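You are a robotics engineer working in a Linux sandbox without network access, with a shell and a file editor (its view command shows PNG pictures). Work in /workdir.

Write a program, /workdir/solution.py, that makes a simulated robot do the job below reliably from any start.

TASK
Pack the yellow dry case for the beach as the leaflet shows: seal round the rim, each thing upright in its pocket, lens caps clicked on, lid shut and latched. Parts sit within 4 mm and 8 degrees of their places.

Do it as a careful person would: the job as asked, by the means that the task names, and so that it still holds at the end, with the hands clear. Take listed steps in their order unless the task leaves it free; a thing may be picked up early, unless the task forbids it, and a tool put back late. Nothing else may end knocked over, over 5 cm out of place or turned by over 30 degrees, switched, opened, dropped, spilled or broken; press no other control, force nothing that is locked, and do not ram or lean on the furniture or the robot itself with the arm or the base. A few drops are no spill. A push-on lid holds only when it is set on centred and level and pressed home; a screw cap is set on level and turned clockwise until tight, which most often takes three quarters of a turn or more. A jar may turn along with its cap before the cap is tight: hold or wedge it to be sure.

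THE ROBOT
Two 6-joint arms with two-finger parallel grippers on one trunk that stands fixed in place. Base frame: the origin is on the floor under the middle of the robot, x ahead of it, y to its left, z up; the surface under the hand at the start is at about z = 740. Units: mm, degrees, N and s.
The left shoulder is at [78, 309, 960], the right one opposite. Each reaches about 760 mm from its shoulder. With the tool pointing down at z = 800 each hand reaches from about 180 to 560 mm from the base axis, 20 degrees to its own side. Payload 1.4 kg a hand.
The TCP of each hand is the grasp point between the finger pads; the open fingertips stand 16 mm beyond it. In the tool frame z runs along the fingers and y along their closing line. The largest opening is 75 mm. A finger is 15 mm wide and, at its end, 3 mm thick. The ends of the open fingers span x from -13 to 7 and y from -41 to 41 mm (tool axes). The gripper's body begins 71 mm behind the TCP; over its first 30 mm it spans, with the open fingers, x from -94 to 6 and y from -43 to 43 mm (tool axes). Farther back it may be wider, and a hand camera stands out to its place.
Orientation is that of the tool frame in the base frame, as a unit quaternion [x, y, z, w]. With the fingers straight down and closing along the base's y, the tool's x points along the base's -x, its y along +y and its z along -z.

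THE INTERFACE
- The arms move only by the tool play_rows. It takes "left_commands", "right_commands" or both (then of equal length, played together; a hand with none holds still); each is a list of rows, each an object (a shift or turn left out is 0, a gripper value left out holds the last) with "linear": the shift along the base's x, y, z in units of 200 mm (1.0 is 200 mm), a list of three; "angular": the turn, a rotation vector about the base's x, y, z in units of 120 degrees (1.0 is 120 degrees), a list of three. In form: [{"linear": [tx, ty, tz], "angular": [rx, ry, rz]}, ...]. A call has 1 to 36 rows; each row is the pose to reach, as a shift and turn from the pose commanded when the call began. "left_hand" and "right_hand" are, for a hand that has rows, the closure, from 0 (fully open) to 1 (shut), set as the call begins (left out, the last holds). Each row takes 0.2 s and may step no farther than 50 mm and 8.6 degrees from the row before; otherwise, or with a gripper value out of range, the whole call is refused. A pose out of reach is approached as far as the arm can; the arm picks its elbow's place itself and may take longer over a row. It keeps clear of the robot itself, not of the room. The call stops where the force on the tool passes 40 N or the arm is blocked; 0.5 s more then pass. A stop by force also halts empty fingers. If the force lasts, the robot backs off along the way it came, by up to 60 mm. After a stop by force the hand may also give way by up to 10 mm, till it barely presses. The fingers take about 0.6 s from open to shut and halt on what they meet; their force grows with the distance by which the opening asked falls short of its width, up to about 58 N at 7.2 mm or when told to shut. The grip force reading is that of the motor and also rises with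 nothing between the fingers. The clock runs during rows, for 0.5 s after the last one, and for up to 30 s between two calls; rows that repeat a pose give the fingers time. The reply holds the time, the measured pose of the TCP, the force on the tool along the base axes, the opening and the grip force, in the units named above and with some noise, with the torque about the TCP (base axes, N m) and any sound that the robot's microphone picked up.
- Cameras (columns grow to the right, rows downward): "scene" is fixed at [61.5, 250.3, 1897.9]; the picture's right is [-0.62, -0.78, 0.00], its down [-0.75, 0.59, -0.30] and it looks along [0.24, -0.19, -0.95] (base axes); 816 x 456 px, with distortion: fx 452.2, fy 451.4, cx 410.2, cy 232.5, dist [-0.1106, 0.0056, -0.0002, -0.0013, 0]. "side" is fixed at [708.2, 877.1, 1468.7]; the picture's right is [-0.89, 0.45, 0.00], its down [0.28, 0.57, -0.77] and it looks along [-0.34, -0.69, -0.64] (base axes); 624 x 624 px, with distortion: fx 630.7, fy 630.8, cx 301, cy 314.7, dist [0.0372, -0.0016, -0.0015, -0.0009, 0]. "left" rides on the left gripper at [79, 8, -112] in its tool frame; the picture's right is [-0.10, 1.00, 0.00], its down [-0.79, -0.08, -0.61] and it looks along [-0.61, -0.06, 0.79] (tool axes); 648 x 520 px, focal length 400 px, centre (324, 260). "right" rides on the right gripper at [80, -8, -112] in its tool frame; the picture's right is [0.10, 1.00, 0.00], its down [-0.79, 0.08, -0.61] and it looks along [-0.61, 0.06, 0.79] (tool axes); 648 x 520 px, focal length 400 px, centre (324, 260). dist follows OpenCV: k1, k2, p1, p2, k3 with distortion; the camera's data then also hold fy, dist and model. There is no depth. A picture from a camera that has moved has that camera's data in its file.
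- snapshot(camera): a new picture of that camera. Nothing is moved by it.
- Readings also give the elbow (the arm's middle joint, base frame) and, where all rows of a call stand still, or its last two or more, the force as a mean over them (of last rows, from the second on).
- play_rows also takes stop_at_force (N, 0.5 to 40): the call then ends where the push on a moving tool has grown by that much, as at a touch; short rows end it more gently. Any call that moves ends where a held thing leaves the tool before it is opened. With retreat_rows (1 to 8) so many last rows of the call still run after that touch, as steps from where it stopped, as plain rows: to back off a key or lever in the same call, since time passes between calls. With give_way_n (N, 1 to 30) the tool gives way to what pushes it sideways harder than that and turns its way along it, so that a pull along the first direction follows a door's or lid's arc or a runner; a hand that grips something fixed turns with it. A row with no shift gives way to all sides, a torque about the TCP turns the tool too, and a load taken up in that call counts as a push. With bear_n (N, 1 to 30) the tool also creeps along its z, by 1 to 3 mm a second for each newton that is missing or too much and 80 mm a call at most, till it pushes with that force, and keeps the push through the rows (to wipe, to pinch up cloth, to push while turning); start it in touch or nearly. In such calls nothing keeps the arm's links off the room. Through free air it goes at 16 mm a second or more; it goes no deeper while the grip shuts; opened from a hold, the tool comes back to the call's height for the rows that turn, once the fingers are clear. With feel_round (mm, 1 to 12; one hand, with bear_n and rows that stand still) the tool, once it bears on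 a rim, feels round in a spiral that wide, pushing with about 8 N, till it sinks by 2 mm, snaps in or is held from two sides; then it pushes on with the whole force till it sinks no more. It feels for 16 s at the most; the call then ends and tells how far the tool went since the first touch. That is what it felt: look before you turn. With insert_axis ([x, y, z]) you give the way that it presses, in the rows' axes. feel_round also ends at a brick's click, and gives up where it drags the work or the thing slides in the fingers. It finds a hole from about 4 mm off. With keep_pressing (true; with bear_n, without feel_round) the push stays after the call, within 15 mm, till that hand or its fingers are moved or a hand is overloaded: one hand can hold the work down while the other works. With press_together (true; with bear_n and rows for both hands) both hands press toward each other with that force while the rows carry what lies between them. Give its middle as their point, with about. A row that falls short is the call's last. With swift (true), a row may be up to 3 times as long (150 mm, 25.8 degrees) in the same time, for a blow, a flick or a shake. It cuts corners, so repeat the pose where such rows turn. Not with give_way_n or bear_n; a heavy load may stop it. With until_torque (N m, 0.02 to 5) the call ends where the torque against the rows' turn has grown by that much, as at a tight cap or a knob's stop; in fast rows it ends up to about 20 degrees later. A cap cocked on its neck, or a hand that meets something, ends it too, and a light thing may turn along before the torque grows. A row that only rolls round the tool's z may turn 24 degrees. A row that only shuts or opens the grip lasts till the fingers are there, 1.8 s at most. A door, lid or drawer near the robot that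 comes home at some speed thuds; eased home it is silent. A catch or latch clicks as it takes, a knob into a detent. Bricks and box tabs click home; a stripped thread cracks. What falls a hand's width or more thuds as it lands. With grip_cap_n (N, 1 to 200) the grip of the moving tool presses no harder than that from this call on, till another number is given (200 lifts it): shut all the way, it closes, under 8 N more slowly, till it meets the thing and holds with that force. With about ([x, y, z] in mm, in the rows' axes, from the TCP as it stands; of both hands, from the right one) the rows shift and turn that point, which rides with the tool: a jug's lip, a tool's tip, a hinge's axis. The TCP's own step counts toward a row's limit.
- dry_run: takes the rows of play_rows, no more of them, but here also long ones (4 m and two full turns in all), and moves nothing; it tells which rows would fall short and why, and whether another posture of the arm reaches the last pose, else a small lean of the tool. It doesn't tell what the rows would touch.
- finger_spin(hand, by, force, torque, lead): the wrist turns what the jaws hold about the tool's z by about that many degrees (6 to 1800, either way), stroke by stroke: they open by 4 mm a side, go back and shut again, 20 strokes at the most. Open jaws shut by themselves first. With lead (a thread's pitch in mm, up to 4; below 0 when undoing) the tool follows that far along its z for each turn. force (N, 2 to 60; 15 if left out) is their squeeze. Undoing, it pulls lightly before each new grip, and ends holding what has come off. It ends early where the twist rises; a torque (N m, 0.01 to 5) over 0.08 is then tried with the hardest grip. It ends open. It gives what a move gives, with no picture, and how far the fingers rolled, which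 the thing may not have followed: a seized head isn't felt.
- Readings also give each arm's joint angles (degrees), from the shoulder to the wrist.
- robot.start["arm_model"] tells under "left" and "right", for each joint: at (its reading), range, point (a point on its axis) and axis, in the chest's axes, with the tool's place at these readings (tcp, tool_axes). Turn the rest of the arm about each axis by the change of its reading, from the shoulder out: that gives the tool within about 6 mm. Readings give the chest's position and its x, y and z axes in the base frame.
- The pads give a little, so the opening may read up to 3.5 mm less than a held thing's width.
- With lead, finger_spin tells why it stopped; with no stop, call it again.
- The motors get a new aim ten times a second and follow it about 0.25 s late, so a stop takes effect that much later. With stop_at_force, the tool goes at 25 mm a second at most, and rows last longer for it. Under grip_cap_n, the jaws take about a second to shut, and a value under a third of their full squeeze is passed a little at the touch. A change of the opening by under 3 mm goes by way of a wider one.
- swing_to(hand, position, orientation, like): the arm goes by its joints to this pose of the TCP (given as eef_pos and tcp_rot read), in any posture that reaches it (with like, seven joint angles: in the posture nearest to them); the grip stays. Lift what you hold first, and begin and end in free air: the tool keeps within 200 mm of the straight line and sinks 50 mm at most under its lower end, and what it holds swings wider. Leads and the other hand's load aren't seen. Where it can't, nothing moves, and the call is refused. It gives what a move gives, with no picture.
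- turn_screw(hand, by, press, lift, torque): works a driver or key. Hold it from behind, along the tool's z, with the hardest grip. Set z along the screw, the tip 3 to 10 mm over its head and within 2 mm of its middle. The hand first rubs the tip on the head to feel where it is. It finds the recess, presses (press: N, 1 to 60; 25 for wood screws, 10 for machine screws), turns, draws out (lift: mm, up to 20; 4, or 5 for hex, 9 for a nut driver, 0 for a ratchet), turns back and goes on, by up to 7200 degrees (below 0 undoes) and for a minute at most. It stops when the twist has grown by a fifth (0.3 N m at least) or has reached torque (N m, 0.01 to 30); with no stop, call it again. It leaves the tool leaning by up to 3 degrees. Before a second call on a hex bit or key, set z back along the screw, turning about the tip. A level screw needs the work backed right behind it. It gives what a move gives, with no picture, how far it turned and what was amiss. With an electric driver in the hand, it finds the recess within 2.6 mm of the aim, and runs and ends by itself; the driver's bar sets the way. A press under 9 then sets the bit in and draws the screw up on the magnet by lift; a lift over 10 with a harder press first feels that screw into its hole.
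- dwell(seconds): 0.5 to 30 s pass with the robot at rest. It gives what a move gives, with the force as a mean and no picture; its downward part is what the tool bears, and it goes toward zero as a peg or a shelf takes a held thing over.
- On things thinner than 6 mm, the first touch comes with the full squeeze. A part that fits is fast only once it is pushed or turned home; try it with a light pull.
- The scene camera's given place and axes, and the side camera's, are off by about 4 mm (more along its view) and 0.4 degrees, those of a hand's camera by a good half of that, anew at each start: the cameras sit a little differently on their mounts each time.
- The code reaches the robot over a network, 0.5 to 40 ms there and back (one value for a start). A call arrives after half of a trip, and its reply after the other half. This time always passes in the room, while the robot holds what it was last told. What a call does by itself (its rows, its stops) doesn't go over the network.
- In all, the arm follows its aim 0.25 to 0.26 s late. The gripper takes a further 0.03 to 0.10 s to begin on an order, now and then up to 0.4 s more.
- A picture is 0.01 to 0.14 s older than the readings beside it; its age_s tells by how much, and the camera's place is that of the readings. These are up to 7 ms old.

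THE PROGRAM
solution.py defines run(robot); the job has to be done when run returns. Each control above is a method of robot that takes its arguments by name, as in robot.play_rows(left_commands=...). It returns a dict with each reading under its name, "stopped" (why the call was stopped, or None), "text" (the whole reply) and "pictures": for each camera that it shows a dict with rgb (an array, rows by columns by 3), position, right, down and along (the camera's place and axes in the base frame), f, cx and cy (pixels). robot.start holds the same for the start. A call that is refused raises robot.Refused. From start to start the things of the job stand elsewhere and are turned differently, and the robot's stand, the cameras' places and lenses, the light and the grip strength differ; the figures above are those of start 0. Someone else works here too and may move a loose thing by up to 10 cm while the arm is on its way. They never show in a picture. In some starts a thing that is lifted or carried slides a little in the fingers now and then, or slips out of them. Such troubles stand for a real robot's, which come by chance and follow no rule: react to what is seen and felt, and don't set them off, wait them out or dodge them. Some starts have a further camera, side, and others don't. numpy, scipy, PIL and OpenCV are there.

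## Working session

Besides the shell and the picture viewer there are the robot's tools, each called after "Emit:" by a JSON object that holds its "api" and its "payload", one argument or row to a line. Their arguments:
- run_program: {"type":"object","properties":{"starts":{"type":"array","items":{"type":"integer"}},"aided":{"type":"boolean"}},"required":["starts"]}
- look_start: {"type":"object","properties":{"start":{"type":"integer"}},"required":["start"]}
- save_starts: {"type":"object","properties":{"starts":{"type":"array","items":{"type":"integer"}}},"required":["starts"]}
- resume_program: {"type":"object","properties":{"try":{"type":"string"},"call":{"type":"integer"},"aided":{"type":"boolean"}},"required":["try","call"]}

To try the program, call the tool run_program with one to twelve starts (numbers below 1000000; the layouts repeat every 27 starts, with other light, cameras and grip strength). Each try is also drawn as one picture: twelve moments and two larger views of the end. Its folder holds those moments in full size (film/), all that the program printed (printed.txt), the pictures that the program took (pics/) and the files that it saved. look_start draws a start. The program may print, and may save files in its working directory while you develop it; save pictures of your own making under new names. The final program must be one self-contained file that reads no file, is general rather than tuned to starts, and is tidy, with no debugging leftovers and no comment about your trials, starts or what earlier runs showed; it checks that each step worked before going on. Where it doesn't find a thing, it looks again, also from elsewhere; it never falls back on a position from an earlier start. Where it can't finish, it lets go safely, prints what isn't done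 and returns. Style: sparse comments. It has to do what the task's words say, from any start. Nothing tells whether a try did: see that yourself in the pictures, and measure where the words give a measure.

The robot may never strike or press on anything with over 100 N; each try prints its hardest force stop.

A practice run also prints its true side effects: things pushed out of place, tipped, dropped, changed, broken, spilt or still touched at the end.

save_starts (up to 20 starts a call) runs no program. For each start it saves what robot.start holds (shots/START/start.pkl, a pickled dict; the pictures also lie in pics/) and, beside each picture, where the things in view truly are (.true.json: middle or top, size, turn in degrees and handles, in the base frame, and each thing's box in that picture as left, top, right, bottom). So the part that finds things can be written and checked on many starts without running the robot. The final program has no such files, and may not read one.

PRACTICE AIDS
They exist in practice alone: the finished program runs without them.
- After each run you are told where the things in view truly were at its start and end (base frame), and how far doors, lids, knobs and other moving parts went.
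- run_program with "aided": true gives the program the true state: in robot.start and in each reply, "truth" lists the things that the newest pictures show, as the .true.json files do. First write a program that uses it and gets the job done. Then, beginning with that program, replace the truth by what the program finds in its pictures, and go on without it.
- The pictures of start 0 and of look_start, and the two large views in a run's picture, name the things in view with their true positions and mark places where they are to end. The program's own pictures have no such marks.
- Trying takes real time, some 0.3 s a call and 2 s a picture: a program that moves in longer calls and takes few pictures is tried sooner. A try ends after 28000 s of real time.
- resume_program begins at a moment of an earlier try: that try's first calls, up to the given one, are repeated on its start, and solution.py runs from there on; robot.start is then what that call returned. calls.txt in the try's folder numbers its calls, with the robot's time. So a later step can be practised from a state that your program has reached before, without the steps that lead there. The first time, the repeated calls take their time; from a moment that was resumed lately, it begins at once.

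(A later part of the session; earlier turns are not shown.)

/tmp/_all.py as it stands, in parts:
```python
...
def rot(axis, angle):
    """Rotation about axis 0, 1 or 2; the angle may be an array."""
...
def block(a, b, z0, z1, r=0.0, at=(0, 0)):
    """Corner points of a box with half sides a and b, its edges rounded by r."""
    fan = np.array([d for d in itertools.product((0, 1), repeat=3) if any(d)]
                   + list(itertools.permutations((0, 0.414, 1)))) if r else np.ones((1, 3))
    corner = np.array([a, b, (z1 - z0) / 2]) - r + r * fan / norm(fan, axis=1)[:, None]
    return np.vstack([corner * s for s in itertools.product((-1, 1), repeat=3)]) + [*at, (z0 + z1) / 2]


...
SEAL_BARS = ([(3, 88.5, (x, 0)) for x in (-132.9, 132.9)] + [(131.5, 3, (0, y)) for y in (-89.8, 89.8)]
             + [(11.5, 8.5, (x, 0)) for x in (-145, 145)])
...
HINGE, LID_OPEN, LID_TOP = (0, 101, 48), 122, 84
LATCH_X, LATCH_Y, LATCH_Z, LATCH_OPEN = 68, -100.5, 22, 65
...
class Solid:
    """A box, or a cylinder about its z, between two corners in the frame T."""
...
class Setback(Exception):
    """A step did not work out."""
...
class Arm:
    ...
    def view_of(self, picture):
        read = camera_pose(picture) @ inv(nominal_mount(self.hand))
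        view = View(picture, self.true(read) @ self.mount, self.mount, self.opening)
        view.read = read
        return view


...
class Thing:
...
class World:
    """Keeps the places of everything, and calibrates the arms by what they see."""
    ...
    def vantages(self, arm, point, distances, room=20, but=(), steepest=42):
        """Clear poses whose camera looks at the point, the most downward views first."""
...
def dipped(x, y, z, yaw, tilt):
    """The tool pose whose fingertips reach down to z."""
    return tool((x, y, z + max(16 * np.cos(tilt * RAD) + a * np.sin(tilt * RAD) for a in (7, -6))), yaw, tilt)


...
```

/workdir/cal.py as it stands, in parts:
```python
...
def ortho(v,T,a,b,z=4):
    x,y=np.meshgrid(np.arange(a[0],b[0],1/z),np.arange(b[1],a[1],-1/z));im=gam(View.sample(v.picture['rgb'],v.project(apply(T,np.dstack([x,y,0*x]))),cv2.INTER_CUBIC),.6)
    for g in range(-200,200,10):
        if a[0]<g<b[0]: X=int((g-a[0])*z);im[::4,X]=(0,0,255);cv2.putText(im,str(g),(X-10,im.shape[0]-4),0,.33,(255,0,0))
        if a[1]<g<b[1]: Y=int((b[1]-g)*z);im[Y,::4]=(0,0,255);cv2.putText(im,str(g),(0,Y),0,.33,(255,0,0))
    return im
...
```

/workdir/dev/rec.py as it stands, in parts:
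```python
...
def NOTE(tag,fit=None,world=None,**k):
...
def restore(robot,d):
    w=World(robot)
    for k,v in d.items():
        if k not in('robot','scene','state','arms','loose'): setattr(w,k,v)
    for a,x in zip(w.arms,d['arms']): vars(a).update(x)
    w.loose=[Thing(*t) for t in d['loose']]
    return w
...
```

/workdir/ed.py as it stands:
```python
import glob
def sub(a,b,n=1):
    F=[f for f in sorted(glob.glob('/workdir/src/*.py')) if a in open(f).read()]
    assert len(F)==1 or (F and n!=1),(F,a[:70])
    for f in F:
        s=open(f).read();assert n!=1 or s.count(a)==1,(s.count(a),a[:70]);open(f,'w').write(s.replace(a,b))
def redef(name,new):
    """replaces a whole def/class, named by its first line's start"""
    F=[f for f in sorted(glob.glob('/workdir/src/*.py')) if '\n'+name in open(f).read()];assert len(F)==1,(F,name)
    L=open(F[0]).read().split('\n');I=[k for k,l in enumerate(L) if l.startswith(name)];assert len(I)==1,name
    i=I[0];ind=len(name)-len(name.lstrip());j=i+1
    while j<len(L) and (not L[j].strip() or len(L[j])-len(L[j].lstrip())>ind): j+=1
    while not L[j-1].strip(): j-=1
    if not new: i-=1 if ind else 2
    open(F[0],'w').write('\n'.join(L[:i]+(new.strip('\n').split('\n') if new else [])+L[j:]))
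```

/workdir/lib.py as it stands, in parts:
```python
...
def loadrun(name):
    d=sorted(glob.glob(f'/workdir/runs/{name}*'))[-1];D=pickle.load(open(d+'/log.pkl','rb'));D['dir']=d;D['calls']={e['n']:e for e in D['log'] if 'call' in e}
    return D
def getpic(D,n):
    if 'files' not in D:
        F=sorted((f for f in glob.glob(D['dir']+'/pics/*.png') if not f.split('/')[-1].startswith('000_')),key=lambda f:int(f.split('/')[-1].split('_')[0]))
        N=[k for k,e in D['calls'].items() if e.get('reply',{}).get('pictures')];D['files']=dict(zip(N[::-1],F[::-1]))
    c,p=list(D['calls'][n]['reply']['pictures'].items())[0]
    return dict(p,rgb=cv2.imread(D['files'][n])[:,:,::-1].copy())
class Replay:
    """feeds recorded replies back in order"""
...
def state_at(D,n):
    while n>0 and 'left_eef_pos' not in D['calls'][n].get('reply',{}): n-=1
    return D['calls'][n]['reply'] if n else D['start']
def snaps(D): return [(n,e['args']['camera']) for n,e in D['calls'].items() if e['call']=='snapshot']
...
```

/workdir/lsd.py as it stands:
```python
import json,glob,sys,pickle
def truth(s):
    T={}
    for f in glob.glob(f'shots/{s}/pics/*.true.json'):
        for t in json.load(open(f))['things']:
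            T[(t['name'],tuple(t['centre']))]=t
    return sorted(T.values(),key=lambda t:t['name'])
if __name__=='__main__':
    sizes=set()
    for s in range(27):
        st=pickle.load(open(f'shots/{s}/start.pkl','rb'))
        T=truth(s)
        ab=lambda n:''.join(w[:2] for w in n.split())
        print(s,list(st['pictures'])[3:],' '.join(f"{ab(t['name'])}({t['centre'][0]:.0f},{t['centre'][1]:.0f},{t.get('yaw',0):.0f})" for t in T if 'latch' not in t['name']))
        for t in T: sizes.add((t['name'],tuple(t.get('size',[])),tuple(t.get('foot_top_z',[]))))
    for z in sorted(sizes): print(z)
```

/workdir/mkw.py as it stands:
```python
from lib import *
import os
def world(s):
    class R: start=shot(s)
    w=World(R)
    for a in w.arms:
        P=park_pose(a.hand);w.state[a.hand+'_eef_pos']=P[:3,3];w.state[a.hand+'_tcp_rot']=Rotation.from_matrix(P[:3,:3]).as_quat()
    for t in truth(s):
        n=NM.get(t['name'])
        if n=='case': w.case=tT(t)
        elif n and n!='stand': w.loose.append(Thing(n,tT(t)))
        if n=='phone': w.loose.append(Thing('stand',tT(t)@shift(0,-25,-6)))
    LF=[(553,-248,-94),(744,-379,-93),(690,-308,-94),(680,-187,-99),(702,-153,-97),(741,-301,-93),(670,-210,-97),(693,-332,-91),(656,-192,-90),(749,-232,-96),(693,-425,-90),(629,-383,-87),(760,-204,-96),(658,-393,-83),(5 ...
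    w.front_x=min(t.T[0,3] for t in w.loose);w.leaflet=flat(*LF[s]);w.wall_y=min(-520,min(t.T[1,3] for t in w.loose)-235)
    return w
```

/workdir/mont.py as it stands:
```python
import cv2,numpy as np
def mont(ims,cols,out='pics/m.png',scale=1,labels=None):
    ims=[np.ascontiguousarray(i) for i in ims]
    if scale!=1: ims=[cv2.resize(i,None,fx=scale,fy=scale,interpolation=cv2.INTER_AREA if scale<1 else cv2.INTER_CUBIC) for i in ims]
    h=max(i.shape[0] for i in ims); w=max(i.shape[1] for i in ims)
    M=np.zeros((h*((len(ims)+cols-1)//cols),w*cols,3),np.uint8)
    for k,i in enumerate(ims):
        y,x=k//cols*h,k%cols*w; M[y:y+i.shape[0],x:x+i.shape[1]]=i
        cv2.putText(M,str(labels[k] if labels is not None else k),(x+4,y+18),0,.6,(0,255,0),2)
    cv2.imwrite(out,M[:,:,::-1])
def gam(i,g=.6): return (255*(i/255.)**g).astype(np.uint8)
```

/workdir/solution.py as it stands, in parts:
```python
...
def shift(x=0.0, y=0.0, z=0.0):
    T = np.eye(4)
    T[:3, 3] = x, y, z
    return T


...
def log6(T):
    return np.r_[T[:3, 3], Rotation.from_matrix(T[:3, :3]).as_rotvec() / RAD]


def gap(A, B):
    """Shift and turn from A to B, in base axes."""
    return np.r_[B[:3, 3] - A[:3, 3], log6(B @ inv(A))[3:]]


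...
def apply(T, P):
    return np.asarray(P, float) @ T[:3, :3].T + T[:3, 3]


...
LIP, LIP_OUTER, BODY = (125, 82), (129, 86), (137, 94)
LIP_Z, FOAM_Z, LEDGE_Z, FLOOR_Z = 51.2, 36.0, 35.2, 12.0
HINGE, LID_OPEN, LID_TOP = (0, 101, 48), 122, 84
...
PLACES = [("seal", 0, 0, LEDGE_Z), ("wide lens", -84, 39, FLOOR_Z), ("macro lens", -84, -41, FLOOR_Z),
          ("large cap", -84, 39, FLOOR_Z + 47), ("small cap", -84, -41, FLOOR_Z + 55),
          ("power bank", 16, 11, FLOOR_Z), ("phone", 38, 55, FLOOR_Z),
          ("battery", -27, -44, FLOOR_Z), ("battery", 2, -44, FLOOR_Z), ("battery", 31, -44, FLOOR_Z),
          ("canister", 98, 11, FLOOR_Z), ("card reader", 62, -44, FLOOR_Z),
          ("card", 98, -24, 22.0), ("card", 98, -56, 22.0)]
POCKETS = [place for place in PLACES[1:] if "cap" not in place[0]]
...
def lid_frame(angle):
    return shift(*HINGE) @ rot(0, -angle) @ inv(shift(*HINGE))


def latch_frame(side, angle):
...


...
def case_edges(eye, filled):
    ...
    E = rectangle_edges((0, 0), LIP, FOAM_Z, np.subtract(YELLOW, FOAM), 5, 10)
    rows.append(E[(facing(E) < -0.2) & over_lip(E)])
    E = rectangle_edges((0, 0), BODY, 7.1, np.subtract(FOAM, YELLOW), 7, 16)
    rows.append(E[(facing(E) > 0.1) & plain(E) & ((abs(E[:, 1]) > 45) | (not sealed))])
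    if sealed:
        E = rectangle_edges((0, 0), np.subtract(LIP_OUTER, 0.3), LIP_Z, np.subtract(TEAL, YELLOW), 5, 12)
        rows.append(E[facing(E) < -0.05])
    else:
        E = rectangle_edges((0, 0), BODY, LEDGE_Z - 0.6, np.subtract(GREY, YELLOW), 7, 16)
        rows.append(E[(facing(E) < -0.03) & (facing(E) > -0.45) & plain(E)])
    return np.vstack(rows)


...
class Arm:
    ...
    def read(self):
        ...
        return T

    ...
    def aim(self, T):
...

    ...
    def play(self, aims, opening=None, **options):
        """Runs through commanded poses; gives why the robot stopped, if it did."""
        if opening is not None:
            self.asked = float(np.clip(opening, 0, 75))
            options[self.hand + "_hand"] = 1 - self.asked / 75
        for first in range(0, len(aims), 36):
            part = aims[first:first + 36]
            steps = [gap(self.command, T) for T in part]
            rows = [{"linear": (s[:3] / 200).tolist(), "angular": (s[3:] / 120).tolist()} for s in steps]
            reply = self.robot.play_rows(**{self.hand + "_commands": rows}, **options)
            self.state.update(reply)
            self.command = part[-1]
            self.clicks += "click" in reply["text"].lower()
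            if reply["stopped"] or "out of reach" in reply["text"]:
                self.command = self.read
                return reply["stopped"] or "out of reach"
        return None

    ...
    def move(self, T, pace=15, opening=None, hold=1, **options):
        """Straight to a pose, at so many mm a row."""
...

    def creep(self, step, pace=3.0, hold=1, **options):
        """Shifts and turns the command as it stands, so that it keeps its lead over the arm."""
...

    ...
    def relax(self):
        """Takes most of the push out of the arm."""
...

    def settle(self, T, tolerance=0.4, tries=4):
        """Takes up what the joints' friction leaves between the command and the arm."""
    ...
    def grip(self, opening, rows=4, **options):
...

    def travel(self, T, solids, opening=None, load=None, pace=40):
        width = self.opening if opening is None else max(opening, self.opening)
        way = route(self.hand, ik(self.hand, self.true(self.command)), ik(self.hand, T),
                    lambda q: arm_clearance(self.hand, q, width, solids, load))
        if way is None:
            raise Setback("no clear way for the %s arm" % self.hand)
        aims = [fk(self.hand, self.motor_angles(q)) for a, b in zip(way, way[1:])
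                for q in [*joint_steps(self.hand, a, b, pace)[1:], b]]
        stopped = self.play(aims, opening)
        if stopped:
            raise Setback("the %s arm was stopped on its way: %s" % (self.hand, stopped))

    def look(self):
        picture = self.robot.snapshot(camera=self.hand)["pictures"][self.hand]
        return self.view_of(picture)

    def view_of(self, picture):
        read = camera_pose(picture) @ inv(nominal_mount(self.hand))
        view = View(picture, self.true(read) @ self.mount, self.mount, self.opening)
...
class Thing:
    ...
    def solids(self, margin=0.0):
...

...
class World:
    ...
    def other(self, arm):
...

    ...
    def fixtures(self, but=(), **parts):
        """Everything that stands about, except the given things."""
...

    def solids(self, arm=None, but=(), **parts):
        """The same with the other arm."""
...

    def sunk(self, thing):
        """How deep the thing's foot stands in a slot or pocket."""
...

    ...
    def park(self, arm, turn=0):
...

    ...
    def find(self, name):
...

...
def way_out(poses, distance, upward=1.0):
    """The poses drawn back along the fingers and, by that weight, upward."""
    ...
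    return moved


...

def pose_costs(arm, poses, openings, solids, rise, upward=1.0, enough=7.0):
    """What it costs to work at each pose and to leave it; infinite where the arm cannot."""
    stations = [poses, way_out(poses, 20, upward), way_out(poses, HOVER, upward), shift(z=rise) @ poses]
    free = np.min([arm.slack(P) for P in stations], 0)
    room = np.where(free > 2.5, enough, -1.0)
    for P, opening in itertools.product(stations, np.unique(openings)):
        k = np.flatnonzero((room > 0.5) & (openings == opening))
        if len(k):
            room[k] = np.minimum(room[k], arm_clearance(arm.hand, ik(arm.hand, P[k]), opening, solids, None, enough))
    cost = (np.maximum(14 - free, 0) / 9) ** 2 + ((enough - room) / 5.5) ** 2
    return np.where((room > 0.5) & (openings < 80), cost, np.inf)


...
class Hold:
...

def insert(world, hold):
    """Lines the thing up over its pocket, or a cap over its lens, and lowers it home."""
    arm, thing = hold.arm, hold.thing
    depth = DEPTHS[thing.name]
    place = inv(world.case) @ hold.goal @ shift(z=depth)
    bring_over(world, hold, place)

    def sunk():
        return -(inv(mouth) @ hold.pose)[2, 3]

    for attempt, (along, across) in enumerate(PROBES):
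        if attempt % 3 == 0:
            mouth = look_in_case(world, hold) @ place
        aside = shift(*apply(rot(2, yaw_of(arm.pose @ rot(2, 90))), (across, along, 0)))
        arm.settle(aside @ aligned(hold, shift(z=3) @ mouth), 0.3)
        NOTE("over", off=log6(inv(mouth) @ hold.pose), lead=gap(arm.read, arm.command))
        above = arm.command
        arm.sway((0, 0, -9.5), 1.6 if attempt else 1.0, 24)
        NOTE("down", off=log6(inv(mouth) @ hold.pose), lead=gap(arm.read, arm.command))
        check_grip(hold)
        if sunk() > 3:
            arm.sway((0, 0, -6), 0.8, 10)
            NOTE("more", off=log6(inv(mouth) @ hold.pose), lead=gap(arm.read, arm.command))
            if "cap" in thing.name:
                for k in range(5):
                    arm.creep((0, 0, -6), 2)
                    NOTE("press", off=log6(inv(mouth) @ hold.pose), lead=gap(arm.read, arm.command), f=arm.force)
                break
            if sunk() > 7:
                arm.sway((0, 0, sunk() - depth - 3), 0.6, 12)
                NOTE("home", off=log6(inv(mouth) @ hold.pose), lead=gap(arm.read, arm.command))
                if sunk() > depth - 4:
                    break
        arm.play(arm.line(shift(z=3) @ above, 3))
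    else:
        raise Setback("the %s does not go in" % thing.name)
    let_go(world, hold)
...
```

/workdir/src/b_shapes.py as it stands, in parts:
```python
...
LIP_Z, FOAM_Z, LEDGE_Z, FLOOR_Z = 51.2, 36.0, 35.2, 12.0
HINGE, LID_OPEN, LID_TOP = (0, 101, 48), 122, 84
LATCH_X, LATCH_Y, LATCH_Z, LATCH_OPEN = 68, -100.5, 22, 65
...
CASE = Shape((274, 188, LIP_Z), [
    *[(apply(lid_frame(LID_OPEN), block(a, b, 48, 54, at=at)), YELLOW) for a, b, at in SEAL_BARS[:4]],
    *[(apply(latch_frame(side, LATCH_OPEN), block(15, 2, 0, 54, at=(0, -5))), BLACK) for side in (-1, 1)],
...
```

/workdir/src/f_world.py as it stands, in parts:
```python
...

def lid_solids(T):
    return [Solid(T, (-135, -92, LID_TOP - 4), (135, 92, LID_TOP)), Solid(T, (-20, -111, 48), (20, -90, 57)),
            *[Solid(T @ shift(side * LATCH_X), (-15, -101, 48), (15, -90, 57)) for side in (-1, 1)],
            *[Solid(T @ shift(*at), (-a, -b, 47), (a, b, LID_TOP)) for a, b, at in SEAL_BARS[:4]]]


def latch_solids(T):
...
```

View /workdir/pics/m.png

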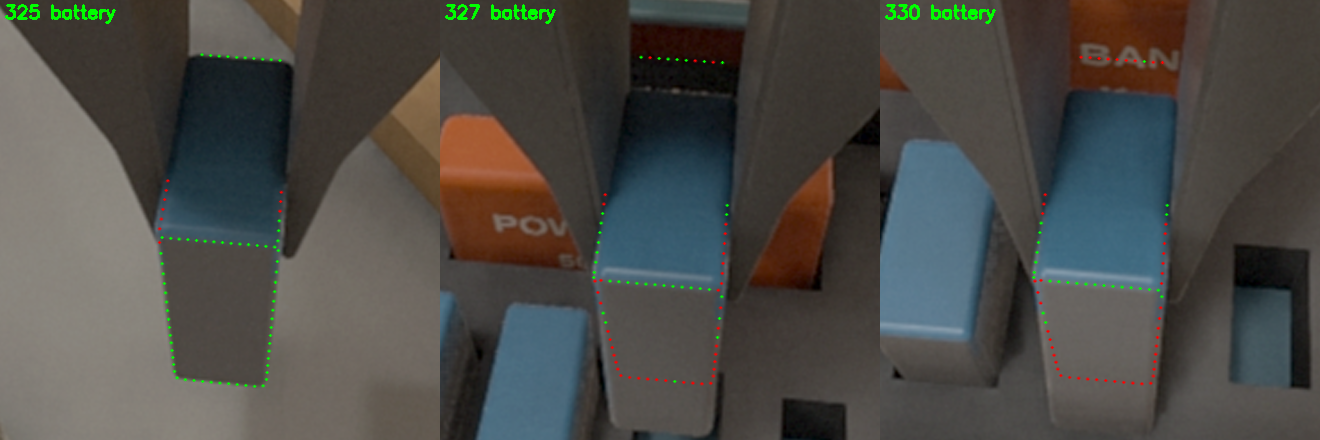

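```bash
cd /workdir && python3 - <<'E'
from ed import *
sub("51.2, 36.0, 35.2, 12.0","51.2, 36.0, 35.8, 12.0")
sub("LEDGE_Z - 0.6, np","LEDGE_Z - 1.2, np")
sub('("card", 98, -24, 22.0), ("card", 98, -56, 22.0)','("card", 98, -24, 23.0), ("card", 98, -56, 23.0)')
sub('''            self.clicks += "click" in reply["text"].lower()
''','''            self.clicks += any(sound in str(reply.get("heard")) for sound in ("click", "snap"))
''')
sub('''        width = self.opening if opening is None else max(opening, self.opening)
''','''        self.sync()
        width = self.opening if opening is None else max(opening, self.opening)
''')
sub('''was stopped on its way: %s" % (self.hand, stopped))
''','''was stopped on its way: %s" % (self.hand, stopped))
        self.sync()

    def sync(self):
        """In free air the arm is where it is told to be; a stop may have left the two apart."""
        if norm(gap(self.command, self.read)[:3]) > 5:
            self.command = self.read
''')
sub('''                for k in range(5):
                    arm.creep((0, 0, -6), 2)
                    NOTE("press", off=log6(inv(mouth) @ hold.pose), lead=gap(arm.read, arm.command), f=arm.force)
                break
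            if sunk() > 7:''','''                if press_home(arm, (0, 0, -4), clicks):
                    break
            elif sunk() > 7:''')
sub("        above = arm.command\n","        above, clicks = arm.command, arm.clicks\n")
sub('''def insert(world, hold):''','''def press_home(arm, step, clicks, most=18.0):
    """Presses step by step until a click is heard or the command leads the arm by that much."""
    for _ in range(10):
        if arm.clicks > clicks or norm(gap(arm.read, arm.command)[:3]) > most or arm.creep(step, 2):
            break
        NOTE("press", lead=gap(arm.read, arm.command), f=arm.force)
    return arm.clicks > clicks


def insert(world, hold):''')
E
cat > src/i_close.py <<'E'


# ---------------------------------------------------------------- lid and latches

class Flap:
    """The lid or a latch. It is held across its width, so that it can pivot between the pads."""

    def __init__(self, world, side=0):
        self.world, self.side = world, side
        self.point, self.width = ((0, -5, 49), 30) if side else ((0, -104, 52.5), 40)

    @property
    def angle(self):
        return self.world.latches[self.side] if self.side else self.world.lid

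    @angle.setter
    def angle(self, angle):
        if self.side:
            self.world.latches[self.side] = angle
        else:
            self.world.lid = angle

    def frame(self, angle):
        return latch_frame(self.side, angle) if self.side else lid_frame(angle)

    def tool(self, angle, yaw, tilt):
        return self.world.case @ tool(apply(self.frame(angle), self.point), yaw, tilt) @ shift(z=-10)

    def angle_at(self, T):
        """Its angle when the pads hold it with the tool at T."""
        angles = np.arange(-10, 130, 0.5)
        points = (self.world.case @ self.frame(angles) @ [*self.point, 1])[:, :3]
        return angles[norm(points - apply(T, (0, 0, 10)), axis=1).argmin()]

    def plan(self, arm, end, solids=()):
        """The cheapest run of the tool's tilt along the arc: (cost, yaw, angles, tilts)."""
        start, tilts = self.angle, np.arange(-30, 111, 5)
        angles = np.linspace(start, end, int(abs(end - start) / 8) + 2)
        change = (tilts[:, None] - tilts) / 5
        plans = []
        for yaw in (90, -90):
            total, before = None, []
            for k, self.angle in enumerate(angles):
                poses, around = self.tool(self.angle, yaw, tilts), self.world.fixtures() + list(solids)
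                cost = pose_costs(arm, poses, np.full(len(tilts), self.width + 12), around, 0, 0, 5, k in (0, len(angles) - 1))
                cost += (tilts / 150) ** 2
                if k:
                    ways = total + np.where(abs(change) > 3, np.inf, 0.05 * change ** 2)
                    before.append(ways.argmin(1))
                    cost += ways.min(1)
                total = cost
            path = [total.argmin()]
            for back in before[::-1]:
                path.insert(0, back[path[0]])
            plans.append((total.min(), yaw, angles, tilts[path]))
        self.angle = start
        return min(plans, key=lambda p: p[0])

    def swing(self, arm, plan):
        world = self.world
        _, yaw, angles, tilts = plan
        opening = self.width + 14
        arm.travel(way_out(self.tool(angles[0], yaw, tilts[0]), 45, 0), world.solids(arm), opening)
        NOTE("flap", side=self.side, view=arm.look().T[:3, 3])
        arm.move(self.tool(angles[0], yaw, tilts[0]), 7)
        arm.settle(self.tool(angles[0], yaw, tilts[0]), 0.8, 2)
        arm.grip(self.width - 4.5, 5)
        NOTE("flap grip", width=arm.opening, force=arm.state[arm.hand + "_grip_force"], view=arm.look().T[:3, 3])
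        for k in range(1, len(angles)):
            arm.play([arm.aim(self.tool(angles[k - 1] + part * (angles[k] - angles[k - 1]), yaw,
                                        tilts[k - 1] + part * (tilts[k] - tilts[k - 1]))) for part in (0.25, 0.5, 0.75, 1)])
            NOTE("swing", a=round(angles[k]), tilt=tilts[k], at=self.angle_at(arm.pose), lead=gap(arm.read, arm.command)[:3] @ world.case[:3, :3], width=arm.opening)
        NOTE("flap end", view=arm.look().T[:3, 3])
        self.angle = self.angle_at(arm.pose)
        arm.relax()
        arm.grip(opening, 4)
        arm.move(way_out(arm.pose, 45, 0), 8)
        NOTE("flap off", view=arm.look().T[:3, 3])
E
python3 - <<'E'
from ed import *
sub("upward=1.0, enough=7.0):","upward=1.0, enough=7.0, leaves=True):")
sub("shift(z=rise) @ poses]\n","shift(z=rise) @ poses][:4 if leaves else 1]\n")
E
cat > t.py <<'E'
from mkw import *
for s in range(27):
    w=world(s);w.loose=[w.find('stand')];w.filled=list(PLACES);o=[]
    for side in(0,-1,1):
        f=Flap(w,side);P=[f.plan(a,0) for a in w.arms];o.append(' '.join(f'{p[0]:.0f}{"-+"[p[1]>0]}{p[3][0]}/{p[3][-1]}' if np.isfinite(p[0]) else 'X' for p in P));f.angle=0
    print(s,' | '.join(o))
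E
python3 t.py
cat > res.py <<'E'
import sys,base64,glob,pickle
# res.py RUN CALL devfile : builds solution.py resuming with the checkpoint at that call
from lib import loadrun
D=loadrun(sys.argv[1]);e=[e for e in D['log'] if e.get('world') and e['n']<=int(sys.argv[2])][-1]
s=''.join(open(f).read() for f in sorted(glob.glob('src/*.py'))+['dev/rec.py',sys.argv[3]])
open('solution.py','w').write(s+'\nimport base64\nCK=_pk.loads(base64.b64decode(%r))\n'%base64.b64encode(pickle.dumps(e['world'])))
print(D['dir'],'call',e['n'])
E
cat > dev/e5.py <<'E'
def main(robot):
    w=restore(robot,CK)
    for side,end in((0,50),(0,20),(0,0),(-1,0),(1,0)):
        f=Flap(w,side);p,a=min(((f.plan(a,end),a) for a in w.arms),key=lambda x:x[0][0]);w.park(w.other(a));f.swing(a,p)
        r=robot.snapshot(camera='scene');NOTE('ck',world=w,t=[(t['name'][:10],t.get('now'),t['centre']) for t in r['truth'] if 'dry case' in t['name']])
    for a in w.arms: w.park(a)
    robot.snapshot(camera='scene');NOTE('ck',world=w)
E
python3 res.py 011_start14 999 dev/e5.py; tail -3 runs/011_start14/calls.txt | cut -c1-150
```

```text
0 X X | 1+10/30 1+10/30 | 1+10/30 1+10/30
1 4+75/45 7+95/45 | 1+20/35 1+20/40 | 1+20/35 1+20/35
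2 4+55/40 6+90/40 | 1+20/35 1+20/40 | 1+20/35 1+20/35
3 4+65/45 X | 0--15/-15 1+30/40 | 0--10/-10 1+30/40
4 3+60/45 X | 1+20/35 X | 1+20/35 1+20/35
5 4+55/40 6+90/40 | 1+20/35 1+20/40 | 1+20/35 1+20/35
6 X X | 1+15/35 0--20/-30 | 1+15/30 1+15/30
7 4+70/45 X | 1+20/35 X | 1+20/35 1+20/35
8 X X | 1+15/30 2--15/-30 | 1+15/30 1+15/30
9 4+65/45 X | 1+20/35 2+45/60 | 1+20/35 1+20/35
10 5+80/45 5+85/45 | 1+20/35 1+20/35 | 1+20/35 1+20/35
11 X 4+60/45 | 0-5/5 1+20/35 | X 1+20/35
12 4+65/45 X | 1+20/35 1+35/45 | 1+20/35 1+20/35
13 X X | 1+10/30 1+10/30 | 0--5/-5 1+15/30
14 X X | 1+10/30 1+10/30 | 1+10/30 1+10/30
15 X X | 1+10/30 1+10/30 | 1+10/30 1+10/30
16 4+65/45 X | 1+20/35 1+35/45 | 1+20/35 1+20/35
17 X X | 1+10/30 X | 1+10/30 1+10/30
18 X 4+70/45 | 0-20/15 1+20/35 | X 0--20/-25
19 3+45/45 X | 1+15/35 1+15/35 | 0--15/-15 1+20/35
20 X X | 1+10/30 1+10/30 | 1+10/30 1+10/30
21 4+75/45 4+75/45 | 1+20/35 1+20/35 | 1+20/35 1+20/35
22 X X | 1+15/35 X | 1+10/30 0--5/-20
23 4+65/45 X | 1+20/35 X | 1+20/35 1+20/35
24 4+60/45 X | 1+20/35 1+35/40 | 1+20/35 1+20/35
25 4+65/45 X | 1+20/35 1+35/40 | 1+20/35 1+20/35
26 4+65/45 5+80/45 | 1+20/35 1+20/35 | 1+20/35 1+20/35
/workdir/runs/011_start14 call 425
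423 744.1 s snapshot
424 748.2 s play_rows
425 748.2 s snapshot
```

```bash
cd /workdir && cat >> src/i_close.py <<'E'


def swing_lid(world, ends):
    """Takes the lid to the first of these angles that a hand can follow it to."""
    lid = Flap(world)
    for end in ends:
        plan, arm = min(((lid.plan(arm, end), arm) for arm in world.arms), key=lambda p: p[0][0])
        if np.isfinite(plan[0]):
            world.park(world.other(arm))
            lid.swing(arm, plan)
            return arm
    raise Setback("no hand can follow the lid")


def press_pose(world, arm, near_x, solids=()):
    """The best pose for pressing the shut fingers on the lid: (cost, pose)."""
    x, y, yaw, tilt = np.mgrid[-115:116:23, -70:41:55, -90:270:30, -10:51:15].reshape(4, -1)
    poses = world.case @ np.array([dipped(a, b, LID_TOP, c, d) for a, b, c, d in zip(x, y, yaw, tilt)])
    cost = pose_costs(arm, shift(z=8) @ poses, np.zeros(len(x)), world.fixtures() + list(solids), 70)
    cost += ((x - near_x) / 120) ** 2 + ((y + 70) / 70) ** 2 + (tilt / 30) ** 2
    return cost.min(), poses[cost.argmin()]
E
cat > dev/e5.py <<'E'
def main(robot):
    w=restore(robot,CK)
    def ck():
        r=robot.snapshot(camera='scene');NOTE('ck',world=w,t=[(t['name'][:10],t.get('now'),t['centre']) for t in r['truth'] if 'dry case' in t['name']])
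    swing_lid(w,[50]);ck()
    a=swing_lid(w,range(0,50,6));ck()
    c,T=press_pose(w,a,0)
    a.travel(shift(z=110)@T,w.solids(a),0)
    for z in(60,30,15,8,4,0,-4,-8,-12,-16):
        a.move(shift(z=z)@T,4);NOTE('press',z=z,at=gap(T,a.pose)[:3],f=a.force)
    a.look();ck();a.move(shift(z=60)@T,5);a.look();w.lid=0;ck()
    for side in(-1,1):
        f=Flap(w,side);p,a=min(((f.plan(a,-3),a) for a in w.arms),key=lambda x:x[0][0]);w.park(w.other(a));f.swing(a,p);ck()
    for a in w.arms:
        w.park(w.other(a))
        for P in w.vantages(a,apply(w.case,(0,-40,50)),(280,330))[::60][:3]: a.travel(P,w.solids(a),75);NOTE('view',T=a.look().T)
    for a in w.arms: w.park(a)
    ck()
E
python3 res.py 011_start14 999 dev/e5.py
```

```text
/workdir/runs/011_start14 call 425
```

Emit:
{"api": "resume_program", "payload": {
  "try": "011_start14",
  "call": 425,
  "aided": true
}}

```text
start 14: the program ran to its end; ended at 801 s after 41 calls; force stops 2, the hardest at 41 N; side effects: none; picture: runs/012_start14/film.png
truly, at the start (base frame, mm): dry case middle [390.0, 49.0, 766.0], turned -91.0 degrees; wide lens middle [363.0, 601.0, 767.0], turned 63.0 degrees; macro lens middle [197.0, 82.0, 771.0], turned 81.0 degrees; spare phone middle [434.0, -258.0, 779.0], turned -85.0 degrees; camera card middle [381.0, -223.0, 762.0], turned -85.0 degrees; camera card middle [388.0, -303.0, 762.0], turned -85.0 degrees; orange power bank middle [278.0, -167.0, 769.0], turned -11.0 degrees; spare battery middle [273.0, -358.0, 766.0], turned 20.0 degrees; spare battery middle [214.0, -94.0, 766.0], turned 39.0 degrees; spare battery middle [389.0, -410.0, 766.0], turned -138.0 degrees; pocket card reader middle [209.0, -429.0, 763.0], turned 12.0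 degrees; silica gel canister middle [507.0, -307.0, 763.0], turned -92.0 degrees; case seal middle [543.0, 430.0, 746.0], turned 174.0 degrees; large lens cap middle [385.0, 267.0, 746.0], turned 119.0 degrees; small lens cap middle [242.0, 352.0, 746.0], turned -35.0 degrees; left dry case latch middle [265.0, 118.0, 769.0], turned to 65.0 degrees (shut 0.0, open 65.0)
truly, at the end (base frame, mm): dry case middle [390.0, 49.0, 766.0], turned -91.0 degrees; wide lens middle [430.0, 133.0, 779.0], turned 3.0 degrees; macro lens middle [349.0, 134.0, 783.0], turned -9.0 degrees; spare phone middle [445.0, 10.0, 785.0], turned -90.0 degrees; camera card middle [366.0, -50.0, 779.0], turned -91.0 degrees; camera card middle [333.0, -49.0, 779.0], turned -91.0 degrees; orange power bank middle [401.0, 33.0, 781.0], turned 90.0 degrees; spare battery middle [347.0, 19.0, 778.0], turned 89.0 degrees; spare battery middle [346.0, 76.0, 778.0], turned 89.0 degrees; spare battery middle [345.0, 47.0, 778.0], turned -91.0 degrees; pocket card reader middle [346.0, -13.0, 775.0], turned 89.0 degrees; silica gel canister middle [401.0, -48.0, 775.0], turned -32.0 degrees; case seal middle [390.0, 49.0, 782.0], turned 89.0 degrees; large lens cap middle [430.0, 133.0, 806.0], turned 43.0 degrees; small lens cap middle [349.0, 134.0, 814.0], turned -65.0 degrees; dry case lid middle [389.0, 49.0, 818.0], turned to -0.0 degrees (shut 0.0, open 122.0)
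truly, parts that move: left dry case latch turns from 0 (shut) to 65 (open) degrees: 65 at the start, 65 to 65 on the way, 65 at the end; right dry case latch turns from 0 (shut) to 65 (open) degrees: 65 at the start, 65 to 65 on the way, 65 at the end; dry case lid turns from 0 (shut) to 122 (open) degrees: 122 at the start, -0 to 122 on the way, -0 at the end
Traceback (most recent call last):
  File "solution.py", line 1880, in run
    try: globals().get('main',_run)(REC)
         ~~~~~~~~~~~~~~~~~~~~~~~~~~^^^^^
  File "solution.py", line 1890, in main
    a.travel(shift(z=110)@T,w.solids(a),0)
    ~~~~~~~~^^^^^^^^^^^^^^^^^^^^^^^^^^^^^^
  File "solution.py", line 957, in travel
    raise Setback("the %s arm was stopped on its way: %s" % (self.hand, stopped))
<run_path>.Setback: the left arm was stopped on its way: out of reach
```

```bash
cd /workdir; cut -c1-150 runs/012_start14/o.txt | head -42; python3 - <<'E'
from lib import *
D=loadrun('012');S=snaps(D)
mont([cv2.resize(gam(getpic(D,n)['rgb'])[::-1,::-1] if c!='scene' else gam(getpic(D,n)['rgb'])[150:400,260:570],(340,272)) for n,c in S],4,labels=[n for n,c in S])
E
```

```text
2 flap side=0 view=[431.9 64.6 1020.3]
7 flap grip width=43.8 force=44.8 view=[465.7 65. 989.6]
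8 swing a=115 tilt=45 at=116.0 lead=[-1.3 -4.1 0.8] width=43.8
9 swing a=108 tilt=45 at=108.5 lead=[-0.9 -3.7 -0.1] width=43.8
10 swing a=100 tilt=40 at=102.0 lead=[-1. -6.3 -0.4] width=43.8
11 swing a=93 tilt=35 at=96.0 lead=[-1.6 -9.7 -0.9] width=43.8
12 swing a=86 tilt=30 at=89.0 lead=[-1.5 -11.1 -2.9] width=43.8
13 swing a=79 tilt=25 at=82.5 lead=[-1.8 -13.1 -4.8] width=43.8
14 swing a=72 tilt=25 at=75.0 lead=[-1.6 -11.4 -6.4] width=43.8
15 swing a=64 tilt=25 at=67.0 lead=[-0.2 -6.3 -6.3] width=43.8
16 swing a=57 tilt=25 at=58.0 lead=[1.5 -0. -4.1] width=43.8
17 swing a=50 tilt=25 at=49.0 lead=[1.8 5. -1.5] width=43.8
18 flap end view=[238.7 64.3 1027.1]
20 TEXT heard: thud
22 flap off view=[217.6 65. 1065.4]
23 ck t=[('dry case', None, [390.0, 49.0, 766.0]), ('dry case l', -0.0, [389.0, 49.0, 818.0])]
25 flap side=0 view=[194.9 63.6 1021. ]
29 flap grip width=35.7 force=0.1 view=[224.9 62.4 986.6]
30 swing a=42 tilt=40 at=41.5 lead=[0.8 -0.2 1. ] width=35.7
31 swing a=34 tilt=40 at=33.5 lead=[1.4 1.3 1.1] width=35.7
32 swing a=27 tilt=35 at=27.0 lead=[0.6 0.4 -0.4] width=35.7
33 swing a=19 tilt=35 at=19.5 lead=[0.6 -0.1 0.5] width=35.7
34 swing a=12 tilt=35 at=12.0 lead=[0.6 0.3 0.6] width=35.7
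35 flap end view=[160. 63.2 887.3]
39 flap off view=[134.2 67.5 922.1]
40 ck t=[('dry case', None, [390.0, 49.0, 766.0]), ('left dry c', 65.0, [265.0, 118.0, 769.0])]
41 TEXT left hand out of reach, approached as far as the arm can: row 25 (row 25: joint 6 at its end (1 is at the shoulder); short by 1.0 mm and 5.0 d
Traceback (most recent call last):
  File "solution.py", line 1880, in run
    try: globals().get('main',_run)(REC)
         ~~~~~~~~~~~~~~~~~~~~~~~~~~^^^^^
  File "solution.py", line 1890, in main
    a.travel(shift(z=110)@T,w.solids(a),0)
    ~~~~~~~~^^^^^^^^^^^^^^^^^^^^^^^^^^^^^^
  File "solution.py", line 957, in travel
    raise Setback("the %s arm was stopped on its way: %s" % (self.hand, stopped))
<run_path>.Setback: the left arm was stopped on its way: out of reach
41 cpu 1
```

View /workdir/pics/m.png

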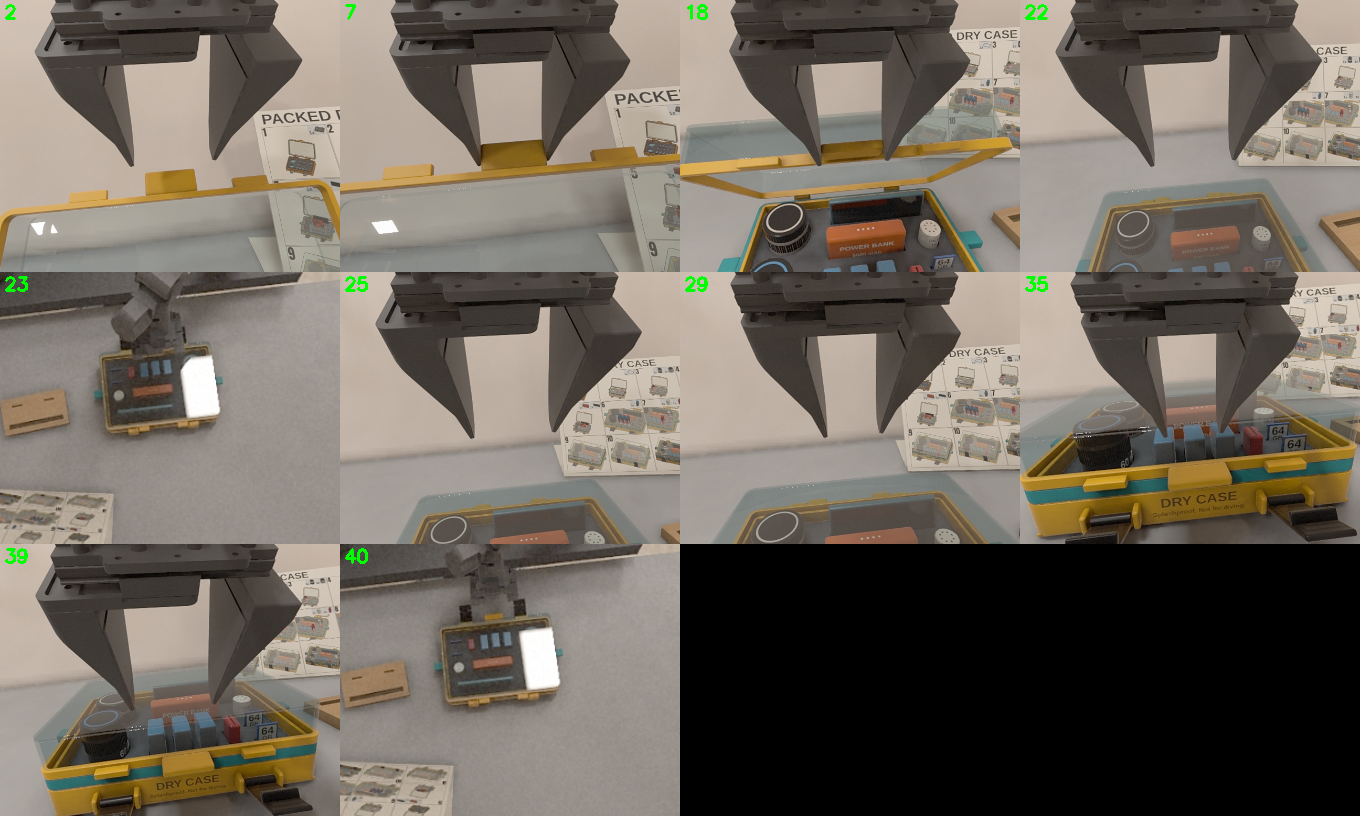

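```bash
cd /workdir && cat >> lib.py <<'E'
def restore(D,n=10**9):
    d=[e for e in D['log'] if e.get('world') and e['n']<=n][-1]['world'];w=World(Replay(D))
    for k,v in d.items():
        if k not in('robot','scene','state','arms','loose'): setattr(w,k,v)
    for a,x in zip(w.arms,d['arms']): vars(a).update(x)
    w.loose=[Thing(*t) for t in d['loose']]
    return w
def viewat(D,w,n):
    w.state.update(state_at(D,n));a=w.arms[D['calls'][n]['args']['camera']=='right'];return a,a.view_of(getpic(D,n))
E
cat > t.py <<'E'
from cal import *
D=loadrun('012');w=restore(D);ims=[]
for n,y in((35,-92),(39,-92)):
    a,v=viewat(D,w,n);print(apply(inv(w.case),v.eye));ims.append(ortho(v,w.case@shift(y=y)@rot(0,90),(-150,-10),(150,105),4.4))
cv2.imwrite('pics/m.png',np.vstack(ims)[:,:,::-1])
E
python3 t.py
```

```text
[ -11.21 -233.14  147.32]
[ -15.68 -258.94  182.12]
```

View /workdir/pics/m.png

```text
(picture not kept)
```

```bash
cd /workdir && python3 - <<'E'
from ed import *
sub("(0, 101, 48), 122, 84","(0, 101, 48), 122, 90")
sub("block(a, b, 48, 54, at=at)","block(a, b, 48, 57, at=at)")
redef('def lid_solids','''
def lid_solids(T):
    return [Solid(T, (-134, -91, LID_TOP - 4), (134, 91, LID_TOP)), Solid(T, (-22, -111, 48), (22, -90, 56)),
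            *[Solid(T @ shift(side * LATCH_X), (-15, -101, 48), (15, -90, 54)) for side in (-1, 1)],
            *[Solid(T @ shift(*at), (1 - a, 1 - b, 47), (a - 1, b - 1, LID_TOP - 2)) for a, b, at in SEAL_BARS[:4]]]
''')
sub("((0, -104, 52.5), 40)","((0, -105, 52), 44)")
sub("arm.grip(self.width - 4.5, 5)","arm.grip(self.width - 3.2, 5)")
sub("np.arange(-30, 111, 5)","np.arange(-30, 111, 2.5)")
E
cat > t.py <<'E'
from mkw import *
for s in (0,6,8,13,14,15,17,20,22,1):
    w=world(s);w.loose=[w.find('stand')];w.filled=list(PLACES);f=Flap(w)
    for end in range(0,40,3):
        P=[f.plan(a,end) for a in w.arms]
        if min(p[0] for p in P)<1e9: break
    print(s,end,' '.join(f'{p[0]:.0f}{"-+"[p[1]>0]}{p[3][0]}/{p[3][-1]}' if np.isfinite(p[0]) else 'X' for p in P))
E
time python3 t.py
cat > dev/e5.py <<'E'
def main(robot):
    w=restore(robot,CK)
    def ck():
        r=robot.snapshot(camera='scene');NOTE('ck',world=w,t=[(t['name'][:10],t.get('now'),t['centre']) for t in r['truth'] if 'dry case' in t['name']])
    a=swing_lid(w,range(0,50,3));w.lid=0;ck()
    for side in(-1,1):
        f=Flap(w,side);p,a=min(((f.plan(a,-3),a) for a in w.arms),key=lambda x:x[0][0]);w.park(w.other(a));f.swing(a,p);ck()
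    for a in w.arms:
        w.park(w.other(a))
        for P in w.vantages(a,apply(w.case,(0,-40,50)),(280,330))[::60][:3]: a.travel(P,w.solids(a),75);NOTE('view',T=a.look().T[:3,3])
    for a in w.arms: w.park(a)
    ck()
E
python3 res.py 011_start14 999 dev/e5.py
```

```text
0 6 1+47.5/30.0 2+60.0/30.0
6 3 1+50.0/35.0 3+85.0/35.0
8 3 1+47.5/32.5 3+85.0/32.5
13 6 2+60.0/30.0 1+52.5/30.0
14 6 1+45.0/30.0 2+60.0/30.0
15 6 1+52.5/30.0 1+50.0/30.0
17 6 1+40.0/30.0 X
20 6 1+40.0/30.0 2+55.0/30.0
22 3 1+45.0/32.5 X
1 0 2+75.0/40.0 4+92.5/42.5
/workdir/runs/011_start14 call 425
real	0m5.245s
user	0m5.056s
sys	0m0.208s
```

Emit:
{"api": "resume_program", "payload": {
  "try": "011_start14",
  "call": 425,
  "aided": true
}}

```text
start 14: the program ran to its end; ended at 860 s after 85 calls; force stops 12, the hardest at 54 N; side effects: none; picture: runs/013_start14/film.png
truly, at the start (base frame, mm): dry case middle [390.0, 49.0, 766.0], turned -91.0 degrees; wide lens middle [363.0, 601.0, 767.0], turned 63.0 degrees; macro lens middle [197.0, 82.0, 771.0], turned 81.0 degrees; spare phone middle [434.0, -258.0, 779.0], turned -85.0 degrees; camera card middle [381.0, -223.0, 762.0], turned -85.0 degrees; camera card middle [388.0, -303.0, 762.0], turned -85.0 degrees; orange power bank middle [278.0, -167.0, 769.0], turned -11.0 degrees; spare battery middle [273.0, -358.0, 766.0], turned 20.0 degrees; spare battery middle [214.0, -94.0, 766.0], turned 39.0 degrees; spare battery middle [389.0, -410.0, 766.0], turned -138.0 degrees; pocket card reader middle [209.0, -429.0, 763.0], turned 12.0 degrees; silica gel canister middle [507.0, -307.0, 763.0], turned -92.0 degrees; case seal middle [543.0, 430.0, 746.0], turned 174.0 degrees; large lens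 cap middle [385.0, 267.0, 746.0], turned 119.0 degrees; small lens cap middle [242.0, 352.0, 746.0], turned -35.0 degrees; left dry case latch middle [265.0, 118.0, 769.0], turned to 65.0 degrees (shut 0.0, open 65.0)
truly, at the end (base frame, mm): dry case middle [393.0, 47.0, 766.0], turned -89.0 degrees; wide lens middle [431.0, 132.0, 779.0], turned 4.0 degrees; macro lens middle [352.0, 131.0, 783.0], turned -9.0 degrees; spare phone middle [450.0, 9.0, 785.0], turned -89.0 degrees; camera card middle [372.0, -52.0, 779.0], turned -89.0 degrees; camera card middle [340.0, -53.0, 779.0], turned -89.0 degrees; orange power bank middle [404.0, 31.0, 781.0], turned 91.0 degrees; spare battery middle [351.0, 16.0, 778.0], turned 91.0 degrees; spare battery middle [349.0, 73.0, 778.0], turned 91.0 degrees; spare battery middle [350.0, 44.0, 778.0], turned -90.0 degrees; pocket card reader middle [351.0, -16.0, 775.0], turned 91.0 degrees; silica gel canister middle [407.0, -51.0, 775.0], turned -31.0 degrees; case seal middle [394.0, 47.0, 782.0], turned 91.0 degrees; large lens cap middle [431.0, 132.0, 806.0], turned 44.0 degrees; small lens cap middle [352.0, 131.0, 814.0], turned -64.0 degrees; left dry case latch middle [267.0, 113.0, 769.0], turned to 65.0 degrees (shut 0.0, open 65.0)
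truly, parts that move: left dry case latch turns from 0 (shut) to 65 (open) degrees: 65 at the start, 65 to 65 on the way, 65 at the end; dry case lid turns from 0 (shut) to 122 (open) degrees: 122 at the start, -0 to 122 on the way, -0 at the end; right dry case latch turns from 0 (shut) to 65 (open) degrees: 65 at the start, 64.9 to 65 on the way, 65 at the end
```

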